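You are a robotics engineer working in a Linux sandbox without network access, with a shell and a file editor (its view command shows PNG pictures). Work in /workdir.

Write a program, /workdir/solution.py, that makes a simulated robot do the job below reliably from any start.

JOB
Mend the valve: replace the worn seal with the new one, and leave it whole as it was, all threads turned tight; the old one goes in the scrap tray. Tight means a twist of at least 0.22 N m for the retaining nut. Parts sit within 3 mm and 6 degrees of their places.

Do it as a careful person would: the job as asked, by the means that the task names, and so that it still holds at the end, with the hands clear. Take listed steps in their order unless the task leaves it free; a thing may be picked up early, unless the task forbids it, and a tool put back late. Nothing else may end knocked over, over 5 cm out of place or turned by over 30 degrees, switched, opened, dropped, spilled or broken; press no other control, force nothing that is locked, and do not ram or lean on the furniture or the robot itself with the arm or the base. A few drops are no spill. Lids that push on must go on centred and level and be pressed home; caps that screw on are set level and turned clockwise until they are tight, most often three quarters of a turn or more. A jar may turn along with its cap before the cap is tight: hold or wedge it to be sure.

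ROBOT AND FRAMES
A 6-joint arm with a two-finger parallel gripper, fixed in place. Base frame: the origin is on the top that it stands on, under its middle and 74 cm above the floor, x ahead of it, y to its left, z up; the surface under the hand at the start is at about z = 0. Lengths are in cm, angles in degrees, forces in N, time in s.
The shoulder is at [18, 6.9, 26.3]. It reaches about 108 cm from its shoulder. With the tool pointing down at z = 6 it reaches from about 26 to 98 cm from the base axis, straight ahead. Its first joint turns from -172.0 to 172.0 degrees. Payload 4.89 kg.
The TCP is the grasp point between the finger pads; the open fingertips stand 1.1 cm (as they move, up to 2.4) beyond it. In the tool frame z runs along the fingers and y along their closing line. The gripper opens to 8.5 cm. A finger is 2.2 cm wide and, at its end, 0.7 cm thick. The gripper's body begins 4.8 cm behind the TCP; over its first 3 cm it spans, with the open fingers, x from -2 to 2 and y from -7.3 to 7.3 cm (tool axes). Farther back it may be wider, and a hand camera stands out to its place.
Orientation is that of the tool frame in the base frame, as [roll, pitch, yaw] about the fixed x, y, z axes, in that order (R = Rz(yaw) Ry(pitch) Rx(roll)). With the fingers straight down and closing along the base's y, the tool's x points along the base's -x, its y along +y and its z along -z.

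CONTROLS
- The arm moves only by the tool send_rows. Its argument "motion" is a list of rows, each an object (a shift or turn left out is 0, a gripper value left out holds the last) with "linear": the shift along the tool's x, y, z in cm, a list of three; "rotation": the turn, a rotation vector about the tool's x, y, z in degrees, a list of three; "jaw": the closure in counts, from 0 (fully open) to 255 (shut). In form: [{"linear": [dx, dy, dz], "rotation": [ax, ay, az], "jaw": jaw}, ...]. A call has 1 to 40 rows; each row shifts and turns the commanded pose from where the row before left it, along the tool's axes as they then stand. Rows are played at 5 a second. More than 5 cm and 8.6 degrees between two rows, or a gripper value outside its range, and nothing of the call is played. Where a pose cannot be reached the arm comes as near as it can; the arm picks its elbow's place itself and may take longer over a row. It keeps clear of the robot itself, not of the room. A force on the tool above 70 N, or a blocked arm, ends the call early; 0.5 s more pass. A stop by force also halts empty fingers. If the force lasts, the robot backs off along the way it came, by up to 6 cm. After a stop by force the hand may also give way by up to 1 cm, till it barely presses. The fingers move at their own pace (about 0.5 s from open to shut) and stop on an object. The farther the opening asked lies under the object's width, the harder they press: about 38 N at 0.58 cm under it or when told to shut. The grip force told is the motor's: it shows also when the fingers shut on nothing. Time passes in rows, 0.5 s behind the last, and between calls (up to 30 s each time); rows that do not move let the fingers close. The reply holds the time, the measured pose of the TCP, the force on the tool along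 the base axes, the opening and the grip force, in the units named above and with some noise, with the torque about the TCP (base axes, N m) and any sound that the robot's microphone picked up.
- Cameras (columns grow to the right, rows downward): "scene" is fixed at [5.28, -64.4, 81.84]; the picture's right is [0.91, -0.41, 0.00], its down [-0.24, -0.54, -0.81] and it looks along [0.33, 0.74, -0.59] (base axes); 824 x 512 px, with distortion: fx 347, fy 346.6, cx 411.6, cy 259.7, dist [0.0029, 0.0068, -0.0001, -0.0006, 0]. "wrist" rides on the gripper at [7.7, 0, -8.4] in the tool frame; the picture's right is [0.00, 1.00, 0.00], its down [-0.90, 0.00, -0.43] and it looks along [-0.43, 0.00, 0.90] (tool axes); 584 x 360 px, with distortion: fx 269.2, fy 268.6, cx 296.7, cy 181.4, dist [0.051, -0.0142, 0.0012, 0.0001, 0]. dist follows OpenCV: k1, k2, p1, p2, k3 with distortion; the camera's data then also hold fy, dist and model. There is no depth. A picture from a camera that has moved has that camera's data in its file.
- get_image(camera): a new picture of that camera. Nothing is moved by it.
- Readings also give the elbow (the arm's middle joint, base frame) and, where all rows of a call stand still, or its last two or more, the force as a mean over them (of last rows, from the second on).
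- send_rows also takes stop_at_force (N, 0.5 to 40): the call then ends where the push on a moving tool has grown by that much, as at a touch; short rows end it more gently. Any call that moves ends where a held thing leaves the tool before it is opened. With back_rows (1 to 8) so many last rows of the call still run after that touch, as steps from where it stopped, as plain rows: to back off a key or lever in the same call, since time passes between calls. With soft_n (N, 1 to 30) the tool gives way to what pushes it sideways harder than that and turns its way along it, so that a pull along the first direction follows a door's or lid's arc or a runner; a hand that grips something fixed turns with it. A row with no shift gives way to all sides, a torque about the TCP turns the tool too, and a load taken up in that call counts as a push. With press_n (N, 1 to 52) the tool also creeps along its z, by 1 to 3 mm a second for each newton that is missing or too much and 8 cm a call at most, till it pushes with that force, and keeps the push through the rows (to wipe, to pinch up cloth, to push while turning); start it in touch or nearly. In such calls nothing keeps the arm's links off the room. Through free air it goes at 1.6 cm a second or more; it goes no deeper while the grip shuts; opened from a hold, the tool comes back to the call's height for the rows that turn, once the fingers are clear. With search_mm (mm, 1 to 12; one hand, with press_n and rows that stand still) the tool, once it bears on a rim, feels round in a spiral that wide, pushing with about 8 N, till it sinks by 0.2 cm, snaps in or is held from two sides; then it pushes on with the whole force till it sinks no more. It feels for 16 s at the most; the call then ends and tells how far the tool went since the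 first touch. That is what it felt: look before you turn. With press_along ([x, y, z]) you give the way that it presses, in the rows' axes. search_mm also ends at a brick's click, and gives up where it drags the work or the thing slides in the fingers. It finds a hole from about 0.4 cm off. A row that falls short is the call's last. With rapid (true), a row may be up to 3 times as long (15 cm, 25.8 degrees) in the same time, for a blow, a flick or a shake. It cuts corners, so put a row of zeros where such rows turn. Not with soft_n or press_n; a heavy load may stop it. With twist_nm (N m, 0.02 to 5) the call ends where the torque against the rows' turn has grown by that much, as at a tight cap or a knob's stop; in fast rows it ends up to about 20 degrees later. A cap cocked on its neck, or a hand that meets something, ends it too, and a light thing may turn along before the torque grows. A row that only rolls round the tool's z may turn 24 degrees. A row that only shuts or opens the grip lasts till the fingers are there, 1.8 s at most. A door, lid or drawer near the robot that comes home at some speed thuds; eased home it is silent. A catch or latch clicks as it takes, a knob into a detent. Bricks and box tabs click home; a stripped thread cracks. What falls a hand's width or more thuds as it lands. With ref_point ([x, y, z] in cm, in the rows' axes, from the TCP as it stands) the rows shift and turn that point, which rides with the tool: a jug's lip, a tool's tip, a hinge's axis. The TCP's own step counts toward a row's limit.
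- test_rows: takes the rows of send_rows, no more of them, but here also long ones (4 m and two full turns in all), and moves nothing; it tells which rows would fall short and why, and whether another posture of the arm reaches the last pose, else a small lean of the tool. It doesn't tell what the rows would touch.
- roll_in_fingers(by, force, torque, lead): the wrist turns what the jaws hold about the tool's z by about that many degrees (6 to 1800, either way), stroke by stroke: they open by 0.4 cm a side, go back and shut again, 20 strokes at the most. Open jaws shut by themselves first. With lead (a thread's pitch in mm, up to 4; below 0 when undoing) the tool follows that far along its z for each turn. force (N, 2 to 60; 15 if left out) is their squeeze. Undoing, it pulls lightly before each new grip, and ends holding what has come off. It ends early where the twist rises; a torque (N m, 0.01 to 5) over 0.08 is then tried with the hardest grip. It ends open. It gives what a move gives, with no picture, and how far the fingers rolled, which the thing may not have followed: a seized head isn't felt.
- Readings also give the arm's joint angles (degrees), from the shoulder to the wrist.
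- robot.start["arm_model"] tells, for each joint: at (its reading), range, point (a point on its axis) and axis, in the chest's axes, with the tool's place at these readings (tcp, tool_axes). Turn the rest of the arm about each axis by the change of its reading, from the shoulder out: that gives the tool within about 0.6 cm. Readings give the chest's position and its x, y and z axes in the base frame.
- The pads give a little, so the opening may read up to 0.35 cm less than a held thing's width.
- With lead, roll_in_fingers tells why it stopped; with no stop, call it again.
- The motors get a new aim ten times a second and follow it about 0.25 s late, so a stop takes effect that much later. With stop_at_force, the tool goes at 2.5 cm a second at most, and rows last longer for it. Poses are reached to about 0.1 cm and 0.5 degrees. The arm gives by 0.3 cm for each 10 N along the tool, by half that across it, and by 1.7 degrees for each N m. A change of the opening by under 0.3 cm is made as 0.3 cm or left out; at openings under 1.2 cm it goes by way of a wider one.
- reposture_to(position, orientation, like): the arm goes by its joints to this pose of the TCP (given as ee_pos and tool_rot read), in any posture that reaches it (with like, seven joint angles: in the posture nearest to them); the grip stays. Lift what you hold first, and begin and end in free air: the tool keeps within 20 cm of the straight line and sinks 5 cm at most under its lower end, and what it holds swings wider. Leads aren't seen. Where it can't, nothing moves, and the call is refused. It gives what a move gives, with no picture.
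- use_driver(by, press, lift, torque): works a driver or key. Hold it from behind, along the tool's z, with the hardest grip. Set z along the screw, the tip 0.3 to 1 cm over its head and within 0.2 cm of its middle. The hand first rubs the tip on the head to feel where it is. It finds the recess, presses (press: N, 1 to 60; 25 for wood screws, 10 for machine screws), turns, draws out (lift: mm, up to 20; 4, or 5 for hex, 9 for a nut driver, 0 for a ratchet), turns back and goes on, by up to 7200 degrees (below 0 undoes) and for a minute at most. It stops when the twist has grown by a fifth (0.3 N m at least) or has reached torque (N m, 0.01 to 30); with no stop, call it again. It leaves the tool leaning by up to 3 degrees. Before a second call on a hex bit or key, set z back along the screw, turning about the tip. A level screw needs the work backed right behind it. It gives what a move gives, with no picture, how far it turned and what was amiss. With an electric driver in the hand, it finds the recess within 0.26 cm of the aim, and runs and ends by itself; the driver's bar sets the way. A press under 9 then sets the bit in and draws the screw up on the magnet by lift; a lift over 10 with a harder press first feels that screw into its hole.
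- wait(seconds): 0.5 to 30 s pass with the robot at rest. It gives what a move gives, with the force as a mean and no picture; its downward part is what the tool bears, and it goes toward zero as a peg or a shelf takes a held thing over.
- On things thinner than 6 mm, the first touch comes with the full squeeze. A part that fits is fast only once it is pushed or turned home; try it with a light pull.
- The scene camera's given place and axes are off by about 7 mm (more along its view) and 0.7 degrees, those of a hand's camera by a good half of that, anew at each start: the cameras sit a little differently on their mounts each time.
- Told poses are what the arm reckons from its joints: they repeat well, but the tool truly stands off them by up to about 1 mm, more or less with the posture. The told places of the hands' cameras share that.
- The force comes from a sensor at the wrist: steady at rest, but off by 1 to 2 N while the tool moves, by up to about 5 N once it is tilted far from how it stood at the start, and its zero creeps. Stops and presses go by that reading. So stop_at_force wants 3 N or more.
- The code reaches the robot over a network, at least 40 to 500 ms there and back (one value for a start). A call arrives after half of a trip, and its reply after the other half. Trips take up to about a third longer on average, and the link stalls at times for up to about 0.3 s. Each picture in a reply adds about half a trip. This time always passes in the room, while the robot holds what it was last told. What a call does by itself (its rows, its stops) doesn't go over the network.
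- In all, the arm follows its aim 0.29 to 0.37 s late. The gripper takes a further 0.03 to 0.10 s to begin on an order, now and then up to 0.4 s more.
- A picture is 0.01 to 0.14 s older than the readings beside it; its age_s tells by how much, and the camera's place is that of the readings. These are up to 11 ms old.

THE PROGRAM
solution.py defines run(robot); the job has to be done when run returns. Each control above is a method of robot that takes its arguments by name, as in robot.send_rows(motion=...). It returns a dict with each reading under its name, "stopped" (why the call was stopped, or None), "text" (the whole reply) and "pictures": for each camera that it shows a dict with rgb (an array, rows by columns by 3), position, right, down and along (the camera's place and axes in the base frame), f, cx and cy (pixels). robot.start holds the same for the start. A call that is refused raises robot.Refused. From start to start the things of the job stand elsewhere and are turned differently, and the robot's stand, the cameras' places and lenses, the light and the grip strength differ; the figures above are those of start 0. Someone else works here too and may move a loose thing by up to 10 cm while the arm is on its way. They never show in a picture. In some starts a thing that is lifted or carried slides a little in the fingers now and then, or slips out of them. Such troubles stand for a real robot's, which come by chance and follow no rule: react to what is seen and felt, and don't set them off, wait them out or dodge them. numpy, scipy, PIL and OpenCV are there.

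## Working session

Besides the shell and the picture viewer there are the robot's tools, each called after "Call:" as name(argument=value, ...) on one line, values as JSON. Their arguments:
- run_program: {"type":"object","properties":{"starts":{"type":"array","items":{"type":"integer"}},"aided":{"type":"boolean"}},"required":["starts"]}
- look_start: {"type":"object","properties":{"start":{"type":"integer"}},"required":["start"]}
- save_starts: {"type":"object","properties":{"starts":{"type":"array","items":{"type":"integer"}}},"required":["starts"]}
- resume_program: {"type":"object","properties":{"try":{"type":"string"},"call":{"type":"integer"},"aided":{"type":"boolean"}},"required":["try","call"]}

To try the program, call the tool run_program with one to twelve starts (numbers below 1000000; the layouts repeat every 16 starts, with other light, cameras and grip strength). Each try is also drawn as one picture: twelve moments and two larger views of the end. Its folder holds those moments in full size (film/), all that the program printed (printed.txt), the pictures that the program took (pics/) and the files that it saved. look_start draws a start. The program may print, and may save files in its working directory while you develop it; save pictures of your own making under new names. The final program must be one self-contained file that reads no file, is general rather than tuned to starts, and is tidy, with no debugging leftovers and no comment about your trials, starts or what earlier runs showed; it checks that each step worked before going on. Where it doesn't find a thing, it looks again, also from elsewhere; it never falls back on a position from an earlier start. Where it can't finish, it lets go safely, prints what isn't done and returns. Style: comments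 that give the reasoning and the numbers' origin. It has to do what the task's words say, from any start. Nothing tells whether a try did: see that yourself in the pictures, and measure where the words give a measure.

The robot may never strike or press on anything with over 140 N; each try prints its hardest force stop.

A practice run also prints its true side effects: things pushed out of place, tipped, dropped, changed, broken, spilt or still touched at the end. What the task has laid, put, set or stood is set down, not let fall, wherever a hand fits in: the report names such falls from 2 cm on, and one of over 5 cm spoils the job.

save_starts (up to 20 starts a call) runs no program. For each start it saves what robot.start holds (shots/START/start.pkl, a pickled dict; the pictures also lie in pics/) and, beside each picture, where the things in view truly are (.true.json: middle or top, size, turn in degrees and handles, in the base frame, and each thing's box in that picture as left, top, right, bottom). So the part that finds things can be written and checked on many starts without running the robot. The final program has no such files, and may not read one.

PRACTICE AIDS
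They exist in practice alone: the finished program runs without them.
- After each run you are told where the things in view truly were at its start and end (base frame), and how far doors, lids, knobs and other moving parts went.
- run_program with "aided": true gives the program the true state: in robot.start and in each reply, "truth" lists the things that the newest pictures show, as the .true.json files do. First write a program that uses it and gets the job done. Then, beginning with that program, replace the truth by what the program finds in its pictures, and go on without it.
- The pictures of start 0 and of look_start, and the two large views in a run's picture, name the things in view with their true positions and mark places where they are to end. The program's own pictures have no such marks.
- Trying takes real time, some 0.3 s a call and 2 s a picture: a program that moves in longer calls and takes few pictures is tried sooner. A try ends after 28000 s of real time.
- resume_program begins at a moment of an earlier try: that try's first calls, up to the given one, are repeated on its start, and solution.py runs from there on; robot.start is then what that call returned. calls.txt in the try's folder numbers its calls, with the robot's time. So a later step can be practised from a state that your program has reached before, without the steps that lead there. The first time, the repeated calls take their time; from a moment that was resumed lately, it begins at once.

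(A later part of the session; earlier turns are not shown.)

```bash
cd /workdir && sed -n 860,1270p main.py
```

```text
        """The place, or the nearest to it that leaves the hand room from the table's edges: a wall may be there."""
        for edge in np.tile(self.edges, (2, 1)):
            place = place - max(place[:2] @ edge[:2] + edge[2] + 10, 0) * level(edge)
        return place

    def posts(self, without):
        """The known things as upright cylinders: places, radius, height."""
        posts = [([pose.origin], part.shape.radius, part.shape.height)
                 for part, pose in self.loose.items() if part is not without]
        if without is not VALVE:
            posts += [([self.valve], 8.5, 0.8), ([self.valve], 4.4, 3.0), ([self.valve], 2.9, STACK.height)]
        if self.tray is not None:
            posts.append((self.tray.outward(TRAY.points), 0.5, 2.2))
        return posts

    def gaps(self, middles, radii, without):
        """The room between each known thing and each ball."""
        gaps = []
        for places, radius, height in self.posts(without):
            beside, above = apart(middles[:, None], np.array(places)).min(1) - radius, middles[:, 2] - height
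            gaps.append(np.hypot(beside.clip(0), above.clip(0)) + np.maximum(beside, above).clip(None, 0) - radii)
        return np.array(gaps)

    def unseen(self, middles, radii):
        """For each ball, the share of its surroundings that is neither seen to be empty nor over bare table."""
        probes = middles[:, None] + (radii[:, None, None] + 1) * np.vstack([circle(1, 0, 8), circle(0.7, -0.7, 4)])
        probes[..., 2] = probes[..., 2].clip(0.3)
        return 1 - (self.empty(probes) | self.empty(level(probes)) | self.beyond_edge(probes)).mean(1)

    def crowding(self, middles, radii, without):
        """How far the balls cut into a 2 cm margin round the known things, and into space not seen to be empty."""
        gaps = self.gaps(middles, radii, without)
        return ((2 - gaps).clip(0) ** 2 + 30 * (-gaps).clip(0)).sum() + 4 * self.unseen(middles, radii).sum()

    def take_in(self, view, parts, half):
        """Looks for the parts round their last places. Returns those seen.

        The parts that are hardest to mistake are matched first, and keep the others off their places.
        """
        seen = []
        for part in (NEW_SEAL, FLOAT, PISTON, NUT, BUTTON, WORN_SEAL):
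            if part not in parts:
                continue
            places = grid(self.loose[part].origin, half, 0.4) if part in self.loose else grid(self.valve, 50, 0.5)
            keep = apart(places, self.valve) > 6
            for other in seen:
                keep &= apart(places, self.loose[other].origin) > 3.5
            support, pose = spot_part(view, part, places[keep])
            if support > part.support and self.on_table(part, pose.origin, view):
                self.loose[part] = pose
                seen.append(part)
        return seen

    def behind_valve(self, place, view):
        return STACK.hides((place + UP - self.valve)[None], view.eye().origin - self.valve)[0]

    def on_table(self, part, place, view):
        """Rules out the prints on the leaflet, the floor, and the valve's own top.

        All but the new seal were on the valve at first, so they can only stand where the table was bare.
        """
        radius, share = (4.5, 0.35) if part is NEW_SEAL else (2, 0.9)
        return not self.behind_valve(place, view) and self.empty(place + circle(radius, 0)).mean() > share

    def grounds(self, place):
        """The heights that a thing fallen there may rest on: the table, the valve's plate, the tray's floor."""
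        rests = [(0.7, self.valve, 12)] + ([(TRAY_FLOOR, self.tray.origin, 9)] if self.tray else [])
        return [0] + [height for height, middle, reach in rests if apart(place, middle) < reach]

    def open_ground(self, places):
        """Which places are on the plate, in the tray, or on table that was bare at first."""
        bare = self.empty(level(places)[..., None, :] + circle(3.3, 0, 8)).mean(-1) > 0.6
        return bare | (apart(places, self.valve) < 11) | (apart(places, self.tray.origin) < 9 if self.tray else False)

    def newcomers(self, pairs, colour):
        """Places on open ground where something has turned up that is not a known part."""
        places = grid(self.valve, 66, 0.8)
        places = places[self.open_ground(places)]
        for known in [self.valve] + [pose.origin for pose in self.loose.values()]:
            places = places[apart(places, known) > 4.6]
        body = places[:, None] + np.vstack([circle(1.4, 1.2, 6), circle(2.1, 1.0, 8)])
        new, seen = np.sum([view.news(earlier, colour, body) for view, earlier in pairs], (0, 3))
        # What only one view shows may be anywhere along its line of sight.
        return peaks(places, new / np.maximum(seen, 1.5 * body.shape[1]), 6, 0.25, 4)

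    def in_tray(self, shape, pose):
        """Whether the thing lies flat on the tray's floor."""
        flat = min(pose.lean, 180 - pose.lean) < 10 and shape.lowest(pose) < TRAY_FLOOR + 0.4
        return flat and self.tray is not None and abs(self.tray.inward(pose.origin)[:2]).max() < 3


# ---------------------------------------------------------------- the job

ATTEMPTS = 8
CARRY_HEIGHT = 9   # of a held part's foot; the tallest loose thing, the piston, is 5.2 cm high
TIGHT = 0.45   # N m: twice what the job asks for, which leaves room for the sensor's drift


class Job:
    def __init__(self, robot):
        self.robot = robot
        self.arm = Arm(robot)
        self.table = None
        self.untouched = {WORN_SEAL, PISTON, FLOAT, NUT, BUTTON}   # still in their seats
        self.missing = set()   # parts that may be on the stem or off it, and lie in any way
        self.hold = None
        self.failed_ways = []  # yaws and tilts at which a fallen part could not be taken
        self.first_views = []  # with the places and turns of the hand that they were taken from

    def steps(self):
        yield 'find the valve', self.survey
        for part in (BUTTON, NUT, FLOAT, PISTON):
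            yield f'take off the {part.name}', partial(self.persist, self.take_off, part)
        yield 'lay the worn seal in the scrap tray', partial(self.persist, self.scrap, WORN_SEAL)
        for part in (NEW_SEAL, PISTON, FLOAT):
            yield f'put on the {part.name}', partial(self.persist, self.put_on, part)
        yield 'screw the retaining nut on tight', partial(self.persist, self.screw_on, NUT)
        yield 'put on the flush button', partial(self.persist, self.put_on, BUTTON)

    def persist(self, step, part):
        """Does the step, starting it afresh after a mishap."""
        for attempt in range(ATTEMPTS):
            try:
                if attempt:
                    self.clear_hand()
                return step(part)
            except Mishap as mishap:
                print(f'{part.name}: {mishap}; trying again')
                if isinstance(mishap, Lost):
                    self.hold = None
                # After two failures nothing is taken for granted about where and how it lies.
                if isinstance(mishap, Lost) or attempt:
                    self.missing.add(part)
        raise GiveUp(f'the {part.name} failed {ATTEMPTS} times')

    def clear_hand(self):
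        """Raises the hand to travel height, and sets down on the table what it still holds."""
        arm = self.arm
        if not self.hold:
            arm.jaws(min(arm.opening + 1.5, 8.5))
        if not arm.shift(max(TRAVEL_HEIGHT - arm.at[2], 0), 1.0, stop_at_force=40) and arm.at[2] < TRAVEL_HEIGHT - 1:
            # With the elbow fully bent, a tilted hand can only rise by coming upright.
            arm.follow([(level(arm.at) + TRAVEL_HEIGHT * UP, arm.yaw, 0)], 1.0, stop_at_force=15)
        if self.hold:
            self.check_hold(arm.look())
            self.park(self.hold.part)

    # ---- looking

    def overviews(self):
        """Pairs of views by both cameras: those of the start, then new ones with the arm in other places."""
        arm, pictures = self.arm, self.robot.start['pictures']
        scene = View(pictures['scene'], Camera())
        yield scene, View(pictures['wrist'], arm.camera, arm.opening)
        # The hand starts over the table and keeps over it, since a wall may stand anywhere else.
        table = scene.tint_at(level(arm.at) + circle(15, 0))
        places = [arm.polar(48, arm.bearing(arm.at) + side, 0) for side in (-30, 30, -60, 60)]
        places = [level(arm.at)] + [place for place in places if scene.share('table', place + circle(15, 0), table) > 0.6]
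        for place, turned in product(places, (-70, 70)):
            view = self.look_from(place + 46 * UP, turned)
            yield filter(None, (self.scene_view(), view))

    def find_valve(self):
        """Returns the valve's pose and a view of it from straight in front."""
        arm = self.arm
        for views in self.overviews():
            pose = spot_valve(views, arm.first_joint, 90)
            view = pose and self.look_from(arm.polar(max(arm.radius(pose.origin) - 12, 44), arm.bearing(pose.origin), 46), 0)
            support, pose = fit_square(view, VALVE, pose.origin) if view else (0, None)
            if support > 0.5:
                return pose, view
        raise GiveUp('the valve is nowhere to be seen')

    def scene_view(self):
        return View(self.robot.get_image(camera='scene')['pictures']['scene'], Camera())

    def look_from(self, place, turned):
        """A view with the fingers down and the hand turned from the arm's bearing, or None if out of reach."""
        way = self.arm.reachable_way(place, self.arm.bearing(place) + turned, 0)
        if way is None:
            return None
        self.arm.follow(way, 4)
        return self.arm.look()

    def survey(self):
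        """Finds the valve's axis, and with it how the wrist camera sits, from views all round and at all heights."""
        arm = self.arm
        arm.jaws(8.5)
        pose, view = self.find_valve()
        arm.camera.tint = view.tint_at(pose.origin + ROUND_PLATE)
        out = heading(arm.bearing(pose.origin))
        self.first_views = [(view, arm.at, 0)]
        for ahead, z, turned in ((14, 44, 90), (0, 46, -90), (0, 31, -110), (-2, 38, 0), (0, 28, 120), (-2, 28, 0)):
            view = self.look_from(pose.origin + ahead * out + z * UP, turned)
            self.first_views += [(view, arm.at, turned)] if view else []
        views = [view for view, _, _ in self.first_views]
        _, pose = fit(views, VALVE, pose, SLIDE + SWIVEL + MOUNT, (10, 6, 4))

        scene = self.scene_view()
        scene.camera.tint = scene.tint_at(pose.origin + ROUND_PLATE)
        self.table = Table(pose.origin, views + [scene])
        support, pose = fit(views + [self.side_view()], VALVE, pose, SLIDE + SWIVEL + MOUNT, (5, 3, 2, 2))
        if support < 0.5:
            raise GiveUp('the views of the valve do not agree')
        self.table.valve = arm.obstacle = pose.origin
        for view in views[:3]:
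            self.table.take_in(view, [NEW_SEAL], 12)
        trays = [tray for tray in (spot_tray(view, pose.origin, 50) for view in views) if tray]
        self.table.tray = min(trays, key=lambda tray: sum(apart(tray.origin, other.origin) for other in trays), default=None)

    def side_view(self, besides=()):
        """Looks at the middle of the stem from 29 cm, which shows all of it, and from low enough to tell heights."""
        def lookout(yaw):
            sight = WRIST_CAMERA.outward(29 * UP)
            return self.table.valve + 11 * UP - tool_axes(yaw, 30) @ sight
        yaw = self.choose_yaw(lookout, 30, 8.5, VALVE, besides)
        self.arm.travel(lookout(yaw), yaw, 30)
        self.arm.jaws(8.5)
        return self.arm.look()

    def height_on_stem(self, part):
        """The height of the part's foot on the stem, or None. Unless one view shows it clearly, others are added."""
        views, yaws, support = [], [], 0
        while len(views) < 3 and support < part.on_stem + 0.1:
            views.append(self.side_view(yaws))
            yaws.append(self.arm.yaw)
            support, pose = fit_on_stem(views, part, self.table.valve)
        return pose.origin[2] if support > part.on_stem else None

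    def look_at(self, place, z, turned):
        """A view of the place from about that height, or None."""
        arm = self.arm
        # The camera looks ahead: its picture's middle is a fifth of the height before the TCP.
        over = self.table.inland(place - 0.2 * z * heading(arm.bearing(place) + turned))
        # Near the base the raised arm would meet the robot's body; the wide lens sees it from farther out too.
        views = (self.look_from(arm.polar(np.clip(arm.radius(over), nearest, 85), arm.bearing(over), z), turned)
                 for nearest in (36, 44, 52))
        return next(filter(None, views), None)

    def lookouts(self, place):
        """Views of the place from above; then from other sides, and from higher up over the table round it."""
        valve = self.table.valve
        sights = [(place, 30, 60), (place, 30, -60), (place, 44, 0)]
        sights += [(valve + 25 * heading(self.arm.bearing(valve) + side), 44, 0) for side in (0, -60, -120, 60, 120)]
        return filter(None, (self.look_at(*sight) for sight in sights))

    def locate(self, part):
        """The part's pose off the valve and a view that shows it. Anything loose may have been moved."""
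        self.arm.jaws(8.5)
        searches = [self.search_standing, self.search_fallen]
        for search in reversed(searches) if part in self.missing else searches:
            view = search(part)
            if view:
                return self.table.loose[part], view
        raise GiveUp(f'the {part.name} is nowhere to be seen')

    def search_standing(self, part):
        table = self.table
        parts = {part, *table.loose} - ({WORN_SEAL} - {part})
        for count, view in enumerate(self.lookouts(table.loose[part].origin if part in table.loose else table.valve)):
            if part in table.take_in(view, parts, 14 if count < 2 else 45):
                return view
        return None

    def search_fallen(self, part):
        """Looks at each suspect place from three sides, until a match leaves no doubt."""
        table, best, found = self.table, part.support - 0.04, None
        for place in self.suspects(part):
            views = filter(None, (self.look_at(place, 30, turned) for turned in (-110, 0, 110)))
            views = [view for view in views if not table.behind_valve(place, view)]
            support, pose = fit_fallen(views, part, place, table.grounds(place)) if len(views) > 1 else (0, None)
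            if pose is None:
                continue
            # The valve's seat is white and round too, so a match beside it counts for less.
            middle = pose.outward(part.shape.middle)
            support -= np.interp(apart(middle, table.valve), [4.5, 5, 8, 9], [1, 0.1, 0.1, 0])
            if support > best and table.open_ground(middle):
                best, found = support, (pose, views[-1])
            if best > part.support + 0.05:
                break
        if found is None:
            return None
        table.loose[part], view = found
        return view

    def suspects(self, part):
        """Where a fallen part may lie: where it was left, or where the table has changed since the first views."""
        table = self.table
        if part in table.loose:
            yield level(table.loose.pop(part).outward(part.shape.middle))
        # It may still have been rolling the first time.
        for _ in range(2):
            pairs = [(self.look_from(place, turned), earlier) for earlier, place, turned in self.first_views]
            pairs = [pair for pair in pairs if pair[0]]
            for view, _ in pairs[:3]:
                table.take_in(view, table.loose.keys() - {WORN_SEAL}, 4)
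            yield from table.newcomers(pairs, part.colour)

    def check_hold(self, view):
        """Sees whether the part is still in the fingers, and follows it if it has slid or turned in them."""
        arm, hold = self.arm, self.hold
        part, shape = hold.part, hold.part.shape
        if arm.opening < 1.2:
            raise Lost('the fingers are empty')
        if part is WORN_SEAL:
            return
        tool = arm.tool
        across, closing, along = tool.axes.T
        start = tool.carries(hold.pose)
        # Rubber gives along the closing line.
        squash = np.eye(3) - np.outer(closing, closing) * (1 - min(arm.opening / hold.width + 0.02, 1))

        def in_fingers(pose, shift, angle, reaches):
            freedoms = [freedom(shift=shift * across), freedom(shift=shift * along), freedom(shift=0.08 * closing),
                        freedom(rotation=angle * closing), freedom(rotation=np.cross(closing, UP))]
            support, pose = fit([view], shape, Pose(pose.origin, squash @ pose.axes), freedoms, reaches, shape.height / 2)
            return support, Pose(pose.origin, np.linalg.inv(squash) @ pose.axes)

        def plausible(pose):
            return part.colour == 'plain' or coloured([view], part, pose) > 0.4

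        unmoved, _ = in_fingers(start, 0.12, 1, (4, 3, 2.5))
        if unmoved > 0.5 and plausible(start):
            return
        shifts = grid(0 * UP, 1.5, 0.1)[:, :2] @ np.array([across, along])
        starts = []
        for angle in range(-30, 31, 5):
            axes = turn(angle * closing) @ start.axes
            sharpness, slid = best_shift([view], shape, shape.posed(start.outward(shape.middle), squash @ axes), shifts)
            starts.append((sharpness, Pose(slid.origin, axes)))
        results = [in_fingers(pose, 0.4, 5, (5, 3, 2.5)) for pose in [start] + best_few(starts, 4)]
        support, pose = best_of(result for result in results if plausible(result[1]))
        if pose is None:
            raise Lost('the fingers are empty')
        # A ring's rims are easily taken for one another, so only a much better match counts as a slide.
        if support > max(1.5 * unmoved, 0.5):
            hold.pose = tool.sees(pose)

    # ---- planning

    def hand_cost(self, place, yaw, tilt, opening, without):
        """How little room the hand has. Tilted, it is best turned 65 degrees aside, which clears the robot."""
        best = 65 if tilt > 10 else -115 if tilt < -10 else 0
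        awkward = ((wrap(yaw - self.arm.bearing(place)) - best) / 70) ** 2
        return awkward + self.table.crowding(*self.arm.balls(place, yaw, tilt, opening), without)

    def can_work_at(self, place, yaw, tilt):
        """Whether the hand gets there from behind with room to spare, and from there straight up, as far as it lifts."""
        top = level(place) + UP * (TRAVEL_HEIGHT if apart(place, self.table.valve) < 3 else place[2] + CARRY_HEIGHT)
        return self.arm.reachable_way(place + 1.3 * approach(yaw, tilt), yaw, tilt, [place, top]) is not None

    def choose_yaw(self, tcp, tilt, opening, without, besides=()):
        """The reachable yaw at which the hand has most room; `tcp` gives the TCP's place for a yaw."""
        def cost(yaw):
            # A held part is not swung round more than needed.
            swing = abs(yaw - self.arm.yaw) / 45 if self.hold else 0
            return swing + self.hand_cost(tcp(yaw), yaw, tilt, opening, without)

        yaws = self.arm.bearing(tcp(0)) + np.arange(-135, 136, 10)
        for yaw in sorted((yaw for yaw in yaws if all(abs(yaw - other) > 25 for other in besides)), key=cost):
            if self.can_work_at(tcp(yaw), yaw, tilt):
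                return yaw
        raise OutOfReach('the arm cannot get there')

    def choose_righting(self, part, pose):
        """The TCP, yaw, tilt and hold of the best reachable way to take a fallen part."""
        arm, options = self.arm, []
        for cost, place, yaw, tilt, hold in rightings(part, pose):
            yaw = arm.bearing(place) + wrap(yaw - arm.bearing(place))
            above = arm.balls(place + approach(yaw, tilt), yaw, tilt, 8.5)
            cost += max(self.hand_cost(place, yaw, tilt, hold.width + gap, part) for gap in (0, 1.4))
            cost += 0.3 * self.table.crowding(*above, part)
            # A wall may stand at the table's edge, and a way that has just failed is likely to fail again.
            cost += 2 * self.table.beyond_edge(above[0][:-4]).sum() + abs(tilt) / 45
            cost += sum(15 for other in self.failed_ways if np.hypot(wrap(yaw - other[0]), tilt - other[1]) < 25)
            options.append((cost, place, yaw, tilt, hold))
        # From about 120 on, the hand or the arm would be well inside something.
        for cost, *option in sorted(options, key=lambda option: option[0]):
            if cost < 120 and self.can_work_at(*option[:3]):
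                return option
        raise OutOfReach('the hand has no room to take it')

    def choose_parking(self, part):
        """A bare spot near the valve, with room for the hand and well away from all else."""
        arm, table = self.arm, self.table
        places = grid(table.valve, 36, 2.0)
        # Nearer than 36 cm to the first joint the wrist cannot point the fingers down at the table.
        places = places[(apart(places, table.valve) > 15) & (arm.radius(places) > 36) & (arm.radius(places) < 78)]
        places = places[table.empty(places[:, None] + np.vstack([circle(r, 0) for r in (2, 4.5, 7)])).all(1)]
        if not len(places):
            raise GiveUp('there is no room to set parts down')
        costs = 0.01 * (apart(places, arm.at) ** 2 + apart(places, table.valve) ** 2)
        # Whatever topples or is moved should stay clear of the table's edge, and of tall things like the leaflet.
        costs += 0.08 * (22 - table.inset(places)).clip(0) ** 2
        for radius, z, weight in ((11, 0, 10), (14, 8, 40)):
            ring = places[:, None] + circle(radius, z)
            costs += weight * (~table.empty(ring) & ~(table.beyond_edge(ring) & (z > 0))).mean(1)
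        # The camera needs clear table behind the new seal when that is picked up.
        others = [(pose.origin, 16 if other is NEW_SEAL else 11.5) for other, pose in table.loose.items() if other is not part]
        others += [(place, 12) for place in table.taken] + ([(table.tray.origin, 16)] if table.tray else [])
        for place, room in others:
            costs += 0.5 * (room - apart(places, place)).clip(0) ** 2

        def total(k):
            yaws = arm.bearing(places[k]) + np.array([55, 80, 105] if part.tilt else [-45, 0, 45])
            return costs[k] + min(table.crowding(*arm.balls(part.grasp(places[k], yaw), yaw, part.tilt, 8), part)
                                  for yaw in yaws)

        return places[min(np.argsort(costs)[:60], key=total)]

    def foot_height(self):
```

```bash
cd /workdir && sed -n 1270,1670p main.py
```

```text
    def foot_height(self):
        return self.arm.tool.outward(self.hold.pose.origin)[2]

    # ---- taking

    def take_off(self, part):
        if self.take_from_stem(part):
            self.park(part)
        else:
            self.stand_up(part)

    def take(self, part):
        if self.take_from_stem(part):
            return
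        pose, view = self.stand_up(part)
        with suppress(OutOfReach):
            return self.take_standing(part, pose, view)
        # Beyond the reach of its usual grasp, it is first fetched like a fallen part.
        self.take_fallen(part, pose)
        self.park(part)
        self.take_standing(part, *self.stand_up(part))

    def grip(self, hold, firmly):
        """Shuts the fingers on a part. A light grip squeezes a seal by 0.5 cm, which leaves its bore open."""
        arm = self.arm
        arm.jaws(SHUT if firmly else hold.width - 0.5)
        # The pads give by up to 0.35 cm; a seal off the stem is squashed to 2.2 cm.
        shape = hold.part.shape
        least, most = (2.0, hold.width + 0.3) if shape is SEAL else (hold.width - 0.45, 2 * shape.radius + 0.1)
        if not least < arm.opening < most:
            raise Mishap('the fingers did not close on it')
        # The fingers centre it on their closing line.
        hold.pose.origin[1] -= hold.pose.outward(shape.middle)[1]
        self.hold = hold

    def take_from_stem(self, part):
        """Returns whether the part was there."""
        height = self.height_on_stem(part) if part in self.missing else part.seat if part in self.untouched else None
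        self.untouched.discard(part)
        if height is None:
            return False
        self.missing.add(part)
        arm, foot = self.arm, self.table.valve + height * UP
        opening = part.width + 2
        yaw = self.choose_yaw(lambda yaw: part.grasp(foot, yaw), part.tilt, opening, VALVE)
        grasp = part.grasp(foot, yaw)
        arm.travel(grasp + approach(yaw, part.tilt), yaw, part.tilt)
        arm.jaws(opening)
        arm.go(grasp, 1.0, stop_at_force=8)
        self.grip(Hold(part, arm.tool.sees(upright(foot)), part.width), part is not NEW_SEAL or height < THREAD_TOP - 1.5)
        if part is NUT:
            self.unscrew_nut(height)
        # The button pops off and a seal drags along the whole stem; the others come freely.
        if arm.shift(STEM_TOP + 2.2 - self.foot_height(), 0.5, stop_at_force=40 if part.shape is SEAL or part is BUTTON else 15):
            self.hold = None
            raise Mishap('it sticks on the stem')
        self.check_hold(arm.look())
        self.missing.discard(part)
        return True

    def unscrew_nut(self, height):
        """The right-hand thread has a pitch of 2 mm and about seven turns; a call does some two of them."""
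        arm, hold, force = self.arm, self.hold, 30
        self.hold = None
        if height > NUT.seat + 0.8:
            # On the very start of the thread it binds against undoing, until it has been run on a little.
            arm.roll(by=180, force=20, lead=2)
        for _ in range(8):
            ending = arm.roll(by=-1800, force=force, lead=-2)
            if 'come off' in ending:
                self.hold = Hold(NUT, Pose(hold.pose.origin * UP, hold.pose.axes), NUT.width)
                return
            if ending:
                force = 60
        raise Mishap('it does not come off its thread')

    def stand_up(self, part):
        """Sees to it that the part stands on the bare table. Returns its pose and a view that shows it."""
        for _ in range(5):
            pose, view = self.locate(part)
            if pose.stands:
                self.missing.discard(part)
                return pose, view
            self.take_fallen(part, pose)
            self.park(part)
        raise Mishap('it does not stay upright')

    def take_standing(self, part, pose, view):
        arm, opening, pose = self.arm, part.width + 2, upright(level(pose.origin))
        yaw = self.choose_yaw(lambda yaw: part.grasp(pose.origin, yaw), part.tilt, opening, part)
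        # A second look from 7 cm over the grasp shows whether it is still there.
        arm.travel(part.grasp(pose.origin, yaw) + 7 * UP - (3 * heading(yaw) if part.tilt else 0), yaw, part.tilt)
        close = arm.look()
        support, seen = fit([close], part.shape, pose, SLIDE, (8, 5, 3, 2))
        if support < part.support - 0.15 or apart(seen.origin, pose.origin) > 0.8:
            raise Mishap('it is no longer where it was seen')
        _, pose = fit([view, close], part.shape, seen, SLIDE, (3, 2))
        self.table.loose[part] = pose
        arm.jaws(opening)
        arm.go(part.grasp(pose.origin, yaw), 1.0, stop_at_force=6)
        self.grip(Hold(part, arm.tool.sees(pose), part.width), part is not NEW_SEAL)
        if part is NEW_SEAL:
            # So light a grip tells nothing by its width; 7 cm up, no neighbour can hide it from the camera.
            arm.go(arm.at + 7 * UP, 1.5)
            self.check_hold(arm.look())

    def take_fallen(self, part, pose):
        arm = self.arm
        self.missing.add(part)
        grasp, yaw, tilt, hold = self.choose_righting(part, pose)
        self.failed_ways.append((yaw, tilt))
        # Here the hand may be close to things, so it feels its way down from 15 cm above.
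        arm.travel(grasp + approach(yaw, tilt) + 15 * UP, yaw, tilt)
        arm.jaws(hold.width + 1.4)
        arm.follow([(grasp + approach(yaw, tilt), yaw, tilt), (grasp, yaw, tilt)], 0.6, stop_at_force=6)
        self.grip(hold, part.shape is not SEAL)
        # It may lie against the valve, under the float's brim.
        arm.go(grasp + 3 * UP + heading(azimuth(grasp - self.table.valve)), 0.6, stop_at_force=15)
        self.check_hold(arm.look())
        self.failed_ways.clear()

    # ---- delivering

    def exposure(self, way):
        """How much of the way the held part spends high up and near the table's edge, where a fall does most harm."""
        places = np.array([place for place, _, _ in self.arm.stations(way, 1, 3)])
        feet = places[:, 2] - self.arm.at[2] + self.foot_height()
        return (feet ** 2 / self.table.inset(places).clip(3)).sum()

    def passable(self, way):
        """Whether the hand and the held part have room all along the way, or no less than at its ends."""
        arm, table, shape = self.arm, self.table, self.hold.part.shape
        gaps, unseen = [], []
        for place, yaw, tilt in [(arm.at, arm.yaw, arm.tilt), *arm.stations(way, 2, 8)]:
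            held = Pose(place, tool_axes(yaw, tilt)).carries(self.hold.pose)
            middles, radii = arm.balls(place, yaw, tilt, arm.opening)
            middles, radii = np.vstack([middles, held.outward(shape.middle)]), np.append(radii, shape.radius)
            # No piece of the hand hangs lower than the part, so over the stem's top all known things are passed.
            over_stem = shape.lowest(held) > STEM_TOP + 1.5
            gaps.append(np.inf if over_stem else table.gaps(middles, radii, self.hold.part).min())
            unseen.append(table.unseen(middles, radii) @ (middles[:, 2] - radii < TRAVEL_HEIGHT))
        return min(gaps) > min(2, gaps[0], gaps[-1]) - 0.3 and max(unseen) < max(unseen[0], unseen[-1]) + 0.5

    def carry(self, *goal):
        """Carries the held part to a (place, yaw, tilt), as low and as far from the table's edges as there is room for.

        The ways tried have a corner beside the valve, where the height changes, and turn the hand on one leg.
        """
        arm = self.arm
        arm.go(arm.at + max(CARRY_HEIGHT - self.foot_height(), 0) * UP)
        ends = (arm.at, arm.yaw, arm.tilt), goal
        corners = [*self.table.valve + circle(13, 0, 12), *(level(place) for place, _, _ in ends)]
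        ways = [[(corner + place[2] * UP, yaw, tilt) for place, _, _ in ends] + [goal]
                for corner, (_, yaw, tilt) in product(corners, ends)]
        for way in sorted(ways + [[goal]], key=self.exposure):
            if self.passable(way) and arm.can_reach(way):
                return arm.follow(way)
        arm.travel(*goal)

    def hover(self, place):
        """Carries the held part over the place, and looks."""
        hold = self.hold
        yaw = self.choose_yaw(lambda yaw: hold.tcp(place, yaw), hold.tilt, hold.width + 1.4, hold.part)
        # Tilted backward, the camera would have the part between itself and the place.
        self.carry(hold.tcp(place + CARRY_HEIGHT * UP, yaw), yaw, max(hold.tilt, 0))
        view = self.arm.look()
        self.check_hold(view)
        return view

    def set_down(self, place):
        """Lowers the held part until the force tells that it rests, and only then lets go."""
        arm, hold = self.arm, self.hold
        end = hold.tcp(place, arm.yaw)
        arm.follow([(end + 2.5 * UP, arm.yaw, hold.tilt)], 1.0, stop_at_force=8)
        if not arm.shift(-3.3, 0.25, stop_at_force=4) or arm.at[2] > end[2] + 1.5:
            raise Mishap('it did not come to rest on the table')
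        arm.jaws(hold.width + 1.4)
        self.hold = None
        self.table.loose[hold.part] = upright(place)
        if hold.lean:
            self.missing.add(hold.part)
        arm.shift(8, 2.0)

    def park(self, part):
        table = self.table
        for _ in range(6):
            place = self.choose_parking(part)
            table.taken.append(place)
            try:
                view = self.hover(place)
            except OutOfReach:
                continue
            held = self.arm.tool.carries(self.hold.pose)
            spot = place + np.vstack([circle(1.5, 0), circle(3.5, 0)])
            spot = spot[~part.shape.hides(held.inward(spot), held.inward(view.eye().origin))]
            # The arm's shadow may be tinted, so the spot is compared with the table right round it as well.
            if max(view.share('table', spot), view.share('table', spot, view.tint_at(place + circle(6, 0)))) > 0.7:
                self.set_down(place)
                table.taken.pop()
                return
            table.take_in(view, table.loose.keys() - {part, WORN_SEAL}, 14)
        raise GiveUp(f'there is no room for the {part.name}')

    def locate_tray(self):
        table = self.table
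        for view in self.lookouts(table.tray.origin if table.tray else table.valve):
            tray = spot_tray(view, table.valve, 55)
            if tray:
                table.tray = tray
                return view
        raise GiveUp('the scrap tray is nowhere to be seen')

    def hover_over_tray(self):
        table = self.table
        for _ in range(4):
            tray = table.tray and spot_tray(self.hover(table.tray.origin + TRAY_FLOOR * UP), table.tray.origin, 12)
            if tray and apart(tray.origin, table.tray.origin) < 1.5:
                table.tray = tray
                return
            self.locate_tray()
        raise Mishap('the scrap tray is not where it was seen')

    def scrap(self, part):
        table = self.table
        if not self.take_from_stem(part):
            pose, view = self.locate(part)
            if table.in_tray(SEAL, pose):
                del table.loose[part]
                return
            if pose.stands:
                with suppress(OutOfReach):
                    self.take_standing(part, pose, view)
            if not self.hold:
                self.take_fallen(part, pose)
        self.hover_over_tray()
        self.set_down(table.tray.origin + TRAY_FLOOR * UP)
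        del table.loose[part]
        # The seal covers over a quarter of the floor's middle.
        view = self.locate_tray()
        if view.share('orange', grid(table.tray.origin, 4, 0.4) + UP) > 0.86:
            raise Lost('it is not in the tray')

    def put_on(self, part):
        self.take(part)
        arm, hold, valve = self.arm, self.hold, self.table.valve
        yaw = self.choose_yaw(lambda yaw: part.grasp(valve + part.seat * UP, yaw), part.tilt, part.width + 2, VALVE)
        self.carry(hold.tcp(valve + (STEM_TOP + 2.2) * UP, yaw), yaw, part.tilt)
        self.check_hold(arm.look())
        # A part that leans, or has slid toward the palm, would jam or bring the gripper's body against the stem.
        back = (valve - hold.tcp(valve, yaw)) @ heading(yaw)
        if abs(hold.tilt - part.tilt) > 4 or abs(back - part.back) > 0.6:
            raise Mishap('it has slid in the fingers')
        arm.follow([(hold.tcp(valve + (STEM_TOP + 0.8) * UP, yaw), yaw, hold.tilt)], 0.5, stop_at_force=6)
        {NEW_SEAL: self.slide_on_seal, NUT: self.start_nut, BUTTON: self.snap_on_button}.get(part, self.slide_on)(part)
        arm.jaws(part.width + 2)
        self.hold = None
        self.table.loose.pop(part, None)
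        self.missing.add(part)
        arm.go(arm.at + approach(yaw, part.tilt), 1.5)
        if part is not NUT and not self.seated(part):
            raise Mishap('it does not sit in its place')

    def seated(self, part):
        """Whether the part is seen at its height; the job allows 0.3 cm."""
        height = self.height_on_stem(part)
        return height is not None and abs(height - part.seat) < 0.25

    def lower_to(self, height, step, force):
        """Lowers the held part until its foot is at that height or the force has grown. Returns where the foot is."""
        self.arm.shift(height - self.foot_height(), step, stop_at_force=force)
        return self.foot_height()

    def feed_down(self, height, step, force, enough):
        """Like lower_to, but the hand gives way sideways, since a bore is only 0.04 cm wider than the stem.

        The stem's shoulder may stop it once or twice before the foot is lower than `enough`.
        """
        for _ in range(4):
            self.arm.shift(height - self.foot_height(), step, stop_at_force=force, soft_n=3)
            if self.foot_height() < enough:
                return
        raise Mishap('it does not go down the stem')

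    def slide_on(self, part):
        self.feed_down(part.seat - 0.8, 0.4, 10, part.seat + 0.3)

    def slide_on_seal(self, part):
        arm = self.arm
        if self.lower_to(THREAD_TOP + 0.9, 0.2, 5) > THREAD_TOP + 1.4:
            raise Mishap('it does not go over the pin')
        # The cone opens the bore; once the stem is in the hub, the hub can be gripped hard without squashing.
        self.lower_to(THREAD_TOP - 1.6, 0.2, 30)
        arm.jaws(SHUT)
        # It drags all the way down, with up to 20 N. Cocked on the stem's shoulder it would not move at all.
        if self.lower_to(THREAD_TOP - 4, 0.2, 20) > THREAD_TOP - 3:
            raise Mishap('it jams on the stem')
        self.lower_to(part.seat + 1.5, 0.5, 25)
        # A firm push sets it level on its seat.
        if not arm.shift(-3.5, 0.2, stop_at_force=25):
            raise Mishap('it slid in the fingers before it reached its seat')

    def start_nut(self, part):
        # The thread takes the nut about 1.2 cm over its seat.
        self.feed_down(part.seat, 0.2, 6, THREAD_TOP - 0.5)

    def screw_on(self, part):
        arm = self.arm
        self.put_on(part)
        for _ in range(3):
            height = self.height_on_stem(part)
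            if height is None:
                raise Lost('it is not on the stem')
            grasp = part.grasp(self.table.valve + height * UP, 0)
            arm.travel(grasp + approach(0, 0), arm.bearing(grasp), 0)
            arm.go(grasp, 1.0, stop_at_force=8)
            for _ in range(6):
                if arm.roll(by=1800, force=20, lead=2, torque=0.3):
                    break
            if self.twist_home() > 0.75 * TIGHT and self.seated(part):
                return
        raise Mishap('it does not get tight on its seat')

    def twist_home(self):
        """Turns the nut clockwise, a degree at a time, until it resists with TIGHT. Returns the twist reached."""
        arm = self.arm
        grasp = NUT.grasp(self.table.valve + NUT.seat * UP, 0)
        arm.follow([(grasp, arm.bearing(grasp), 0)], 0.5)
        zero = arm.reply['ft_torque'][2]
        arm.jaws(SHUT)
        for _ in range(30):
            twist = arm.reply['ft_torque'][2] - zero
            if twist > TIGHT:
                break
            arm.play([{'rotation': [0, 0, 1.0 if twist > 0.1 else 2.0]}, REST])
        arm.jaws(NUT.width + 2)
        return twist

    def snap_on_button(self, part):
        arm = self.arm
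        zero = arm.force
        if self.lower_to(part.seat - 1.0, 0.1, 4) > part.seat + 0.7:
            # It stands on the pin's end: feel round for the socket.
            arm.play([REST] * 5, press_n=10, search_mm=4)
            if self.foot_height() > part.seat + 0.7:
                raise Mishap('its socket does not find the pin')
        # The arm gives, so each 0.2 cm adds about 5 N. Beyond 30 N the fingers slide on the chrome.
        for _ in range(8):
            arm.shift(-0.2, 0.3)
            snapped = 'heard' in arm.reply['text']
            if snapped or arm.force - zero > 28:
                break
        arm.shift(0.03 * (arm.force - zero), 0.5)
        if not snapped:
            self.press_button()

    def press_button(self):
        """Presses on the button's top with the shut fingertips, harder than any push fit needs (45 N)."""
        arm = self.arm
        arm.jaws(BUTTON.width + 2)
        self.hold = None
        self.missing.add(BUTTON)
        arm.go(self.table.valve + (STACK.height + finger_reach(SHUT) + 1.5) * UP)
        arm.jaws(SHUT)
        zero = arm.force
        arm.shift(-2.5, 0.2, stop_at_force=5)
        for _ in range(14):
            arm.shift(-0.2, 0.3)
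            if 'heard' in arm.reply['text'] or arm.force - zero > 48:
                break
        arm.shift(4, 1.0)

    def withdraw(self):
        """Sets down what is still held, if need be right where it is, and raises the hand clear of everything."""
        arm = self.arm
        with suppress(GiveUp, Mishap, self.robot.Refused):
            self.clear_hand()
        if self.hold:
            with suppress(Mishap):
                arm.shift(-arm.at[2], 0.4, stop_at_force=4)
            arm.jaws(8.5)
        arm.shift(max(TRAVEL_HEIGHT + 10 - arm.at[2], 0), 2.0)


def run(robot):
    job = Job(robot)
    steps = list(job.steps())
    for done, (name, step) in enumerate(steps):
        try:
            step()
        except (GiveUp, Mishap, robot.Refused) as reason:
            print(f'Stopped: {reason}. Not done: ' + '; '.join(name for name, _ in steps[done:]) + '.')
            break
    else:
        print('The valve is whole on its new seal, the nut is tight, and the worn seal lies in the scrap tray.')
    job.withdraw()
```

```bash
cd /workdir && cat dev.py drop.py mk.sh rep.py
```

```text
# ================= development wrapper
import json as _json, time as _time, traceback as _tb, builtins as _b
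_L=open('log.txt','w',buffering=1); _T={}; _M=[]; _S={'n':0,'job':None}
def _log(*a): _b.print(*a,file=_L)
def print(*a): _b.print(*a); _log('PRINT',*a)
def _r(x,n=2): return np.round(np.array(x,float),n).tolist()
class _Proxy:
    def __init__(s,r): s.r=r; s.start=r.start; s.Refused=r.Refused; s.note(r.start)
    def note(s,r):
        for t in r.get('truth',[]):
            if 'centre' in t: _T[t['name']]=t
            elif t['name']=='valve scrap': _T['tray']={'centre':t['top'],'tilt':0,'yaw':t['yaw']}
    def __getattr__(s,k):
        def f(**kw):
            r=getattr(s.r,k)(**kw); s.note(r); _S['n']+=1; who=[x.name for x in _tb.extract_stack()[:-1] if x.name not in('f','g','play','follow','<lambda>','<genexpr>')][-2:]
            if k=='test_rows':
                if 'every row' not in r['text']: _log(_S['n'],'test',r['text'][:110])
            elif k=='get_image':
                j=_S['job']; a=j.arm
                _M.append(dict(cam=kw['camera'],who=who,call=_S['n'],w=a.opening,ee=a.reply['ee_pos'],rot=a.reply['tool_rot'],truth=r.get('truth',[]),mount=a.camera.mount.tolist(),tint=a.camera.tint.tolist(),valve=None if j.table is None else j.table.valve.tolist(),part=_S.get('part'),held=None if j.hold is None else [j.hold.pose.origin.tolist(),j.hold.pose.axes.tolist()],loose={p.name:q.origin.tolist() for p,q in j.table.loose.items()} if j.table else None))
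                _json.dump(_M,open('meta.json','w')); _log(_S['n'],'look',who)
            else:
                ex=[l[:60] for l in r['text'].split('\n') if l.startswith(('heard','out of','fingers r'))]; h=''
                t=_T.get(_S.get('part'))
                if t and _S['job'].hold is not None: h=(_r(np.array(t['centre'])-r['ee_pos'],1),t['tilt'])
                _log(_S['n'],'/'.join(who),r['clock'],r['ee_pos'],'F',_r(r.get('mean force',r['contact_force']),1),'Tz',r['ft_torque'][2],'w',r['grip_width'],h,ex or '',(r['stopped'] or '')[:50])
            return r
        return f
def _hook(cls,name,after=None,before=None):
    old=getattr(cls,name)
    def g(s,*a,**k):
        if before: before(s,*a)
        r=old(s,*a,**k)
        if after: after(s,r,*a)
        return r
    setattr(cls,name,g)
def _err(part,pose):
    t=_T.get(part.name)
    return t and (_r(pose.outward(part.shape.height/2*UP)-t['centre']),'lean',_r(np.degrees(np.arccos(np.clip(pose.axes[2,2],-1,1))),0),t['tilt'])
def _b4(s,d,part): _S['part']=part.name; _log('=====',part.name,d.__name__)
_hook(Job,'persist',before=_b4)
_hook(Job,'survey',lambda s,r:_log('## valve',_r(s.table.valve),_T.get('piston',{}).get('centre'),'mount',_r(s.arm.camera.mount),'tray',s.table.tray and _r(s.table.tray.origin),_T.get('tray'),[_err(p,q) for p,q in s.table.loose.items()]))
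_hook(Job,'locate',lambda s,r,p:_log('## locate',p.name,_r(r[0].origin),_err(p,r[0])))
_hook(Job,'grip',before=lambda s,h,f:_log('## grip',h.part.name,_err(h.part,s.arm.tool.carries(h.pose))))
_hook(Job,'check_hold',lambda s,r,v:_log('## hold',s.hold.part.name,_err(s.hold.part,s.arm.tool.carries(s.hold.pose))))
_hook(Job,'height_on_stem',lambda s,r,p:_log('## height',p.name,r and round(r,2),_T.get(p.name,{}).get('foot_top_z')))
_hook(Job,'choose_yaw',lambda s,r,tcp,*a:_log('## yaw',round(r-s.arm.bearing(tcp(0))),'crowd',round(s.table.crowding(*s.arm.balls(tcp(r),r,a[0],a[1]),a[2]),1)))
_hook(Job,'choose_parking',lambda s,r,p:_log('## park',_r(r-s.table.valve,0)))
_hook(Job,'choose_righting',lambda s,r,p,q:_log('## righting',_r(r[0]),'turned',round(r[1]-s.arm.bearing(r[0])),'tilt',r[2],'->',round(r[3].tilt),'goal',r[3].lean,'cost',round(s.hand_cost(*r[:3],r[3].width+1.4,p),1)))
_hook(Table,'newcomers',lambda s,r,p,c:_log('## newcomers',_r(r,0),_T.get(_S.get('part'),{}).get('centre')))
_ff=fit_fallen
def fit_fallen(v,p,q,g):
    r=_ff(v,p,q,g); _log('## fallen',p.name,len(v),_r(q,0),round(r[0],2),r[1] and _err(p,r[1])); return r
_fs=fit_on_stem
def fit_on_stem(v,p,q):
    r=_fs(v,p,q); _log('## stemfit',p.name,len(v),round(r[0],2),r[1] and round(r[1].origin[2],2)); return r
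_hook(Job,'carry',lambda s,r,*a:_log('## carry'))
_hook(Job,'twist_home',lambda s,r:_log('## twist',r))
_hook(Job,'__init__',lambda s,r,*a:_S.update(job=s))
_run=run
def run(robot):
    t=_time.process_time()
    try: _run(_Proxy(robot))
    except Exception: _log(_tb.format_exc()); raise
    finally: _log('cpu',_time.process_time()-t)


# ================= forced drops (development only)
def _drop(job,part,rng):
    arm,table=job.arm,job.table
    job.persist(job.take,part)
    for _ in range(30):
        u=rng.random()
        if u<0.2: place=table.valve+rng.uniform(4,9)*heading(rng.uniform(0,360)); z=28
        elif u<(0.8 if part is WORN_SEAL else 0.3): place=table.tray.origin+rng.uniform(2,7)*heading(rng.uniform(0,360)); z=rng.uniform(11,16)
        else:
            place=table.valve+rng.uniform(15,24)*heading(rng.uniform(0,360)); z=rng.uniform(9,15)
            if not table.empty(place+np.vstack([circle(5,0),circle(11,0)])).all() or arm.radius(place)<40: continue
        if any(apart(place,q.origin)<7 for p,q in table.loose.items() if p is not part): continue
        tilt=job.hold.tilt+rng.choice([-1,1])*(rng.uniform(0,25) if u<0.2 else rng.uniform(40,110))
        if not -65<tilt<46: continue
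        try:
            yaw=job.choose_yaw(lambda y:place+z*UP,tilt,8,part)
            arm.travel(place+z*UP,yaw,tilt)
        except OutOfReach: continue
        break
    _log('@@@@ DROP',part.name,_r(place-table.valve,0),round(z),round(tilt-job.hold.tilt))
    arm.robot.send_rows(motion=[{'jaw':0},REST,REST]); arm.play([REST]*3)
    job.hold=None; table.loose.pop(part,None); job.missing.add(part)
    arm.shift(max(TRAVEL_HEIGHT-arm.at[2],0),2.0)
    job.persist(job.scrap if part is WORN_SEAL else job.take_off,part); _log('@@@@ GOT',part.name,_T.get(part.name,{}).get('tilt'))
def _run(robot):
    job=Job(robot); job.survey(); rng=np.random.default_rng(int(abs(job.table.valve[0]*1000+robot.start['pictures']['wrist']['f']*1e4)))
    for part in PLAN:
        try: _drop(job,part,rng)
        except GiveUp as g:
            print('GIVEUP',part.name,g); job.withdraw(); job.hold=None
            if part in job.untouched: break
    job.withdraw()
PLAN=[BUTTON,NUT,FLOAT,PISTON,WORN_SEAL,NEW_SEAL]
cat main.py dev.py > solution.py; python3 -m pyflakes main.py 2>/dev/null; python3 -c "import ast;ast.parse(open('solution.py').read())"
import sys,glob,re
for d in sorted(glob.glob('runs/%s_*'%sys.argv[1])):
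    L=open(d+'/log.txt').read().split('\n')
    out=[]; part=''
    for l in L:
        if l.startswith('====='): part=l[6:]
        if l.startswith(('PRINT','Trace','  File')) or re.match(r'[A-Za-z.]*(Error|Refused)',l):
            if 'valve is whole' not in l: out.append('  '+l[:200])
        m=re.match(r'## (hold|grip|locate) (.*?) (\[[^\]]*\] )?\(\[([^\]]*)\], .lean., ([\d.]+), (\d+)',l)
        if m:
            e=[abs(float(x)) for x in m.group(4).split(',')]
            if max(e)>0.3 or abs(float(m.group(5))-int(m.group(6)))>3: out.append('  '+part+': '+l[:120])
        if l.startswith('## twist'): tw=l[9:13]
        m=re.match(r'## yaw (-?\d+) crowd ([\d.]+)',l)
        if m and float(m.group(2))>32: out.append('  '+part+': '+l)
    print(d,[l for l in L if l.startswith(('cpu','## twist'))]); print('\n'.join(out)) if out else 0
```

```bash
cd /workdir && cp main.py main_v8.py && sh mk.sh
```

```text
(no output)
```

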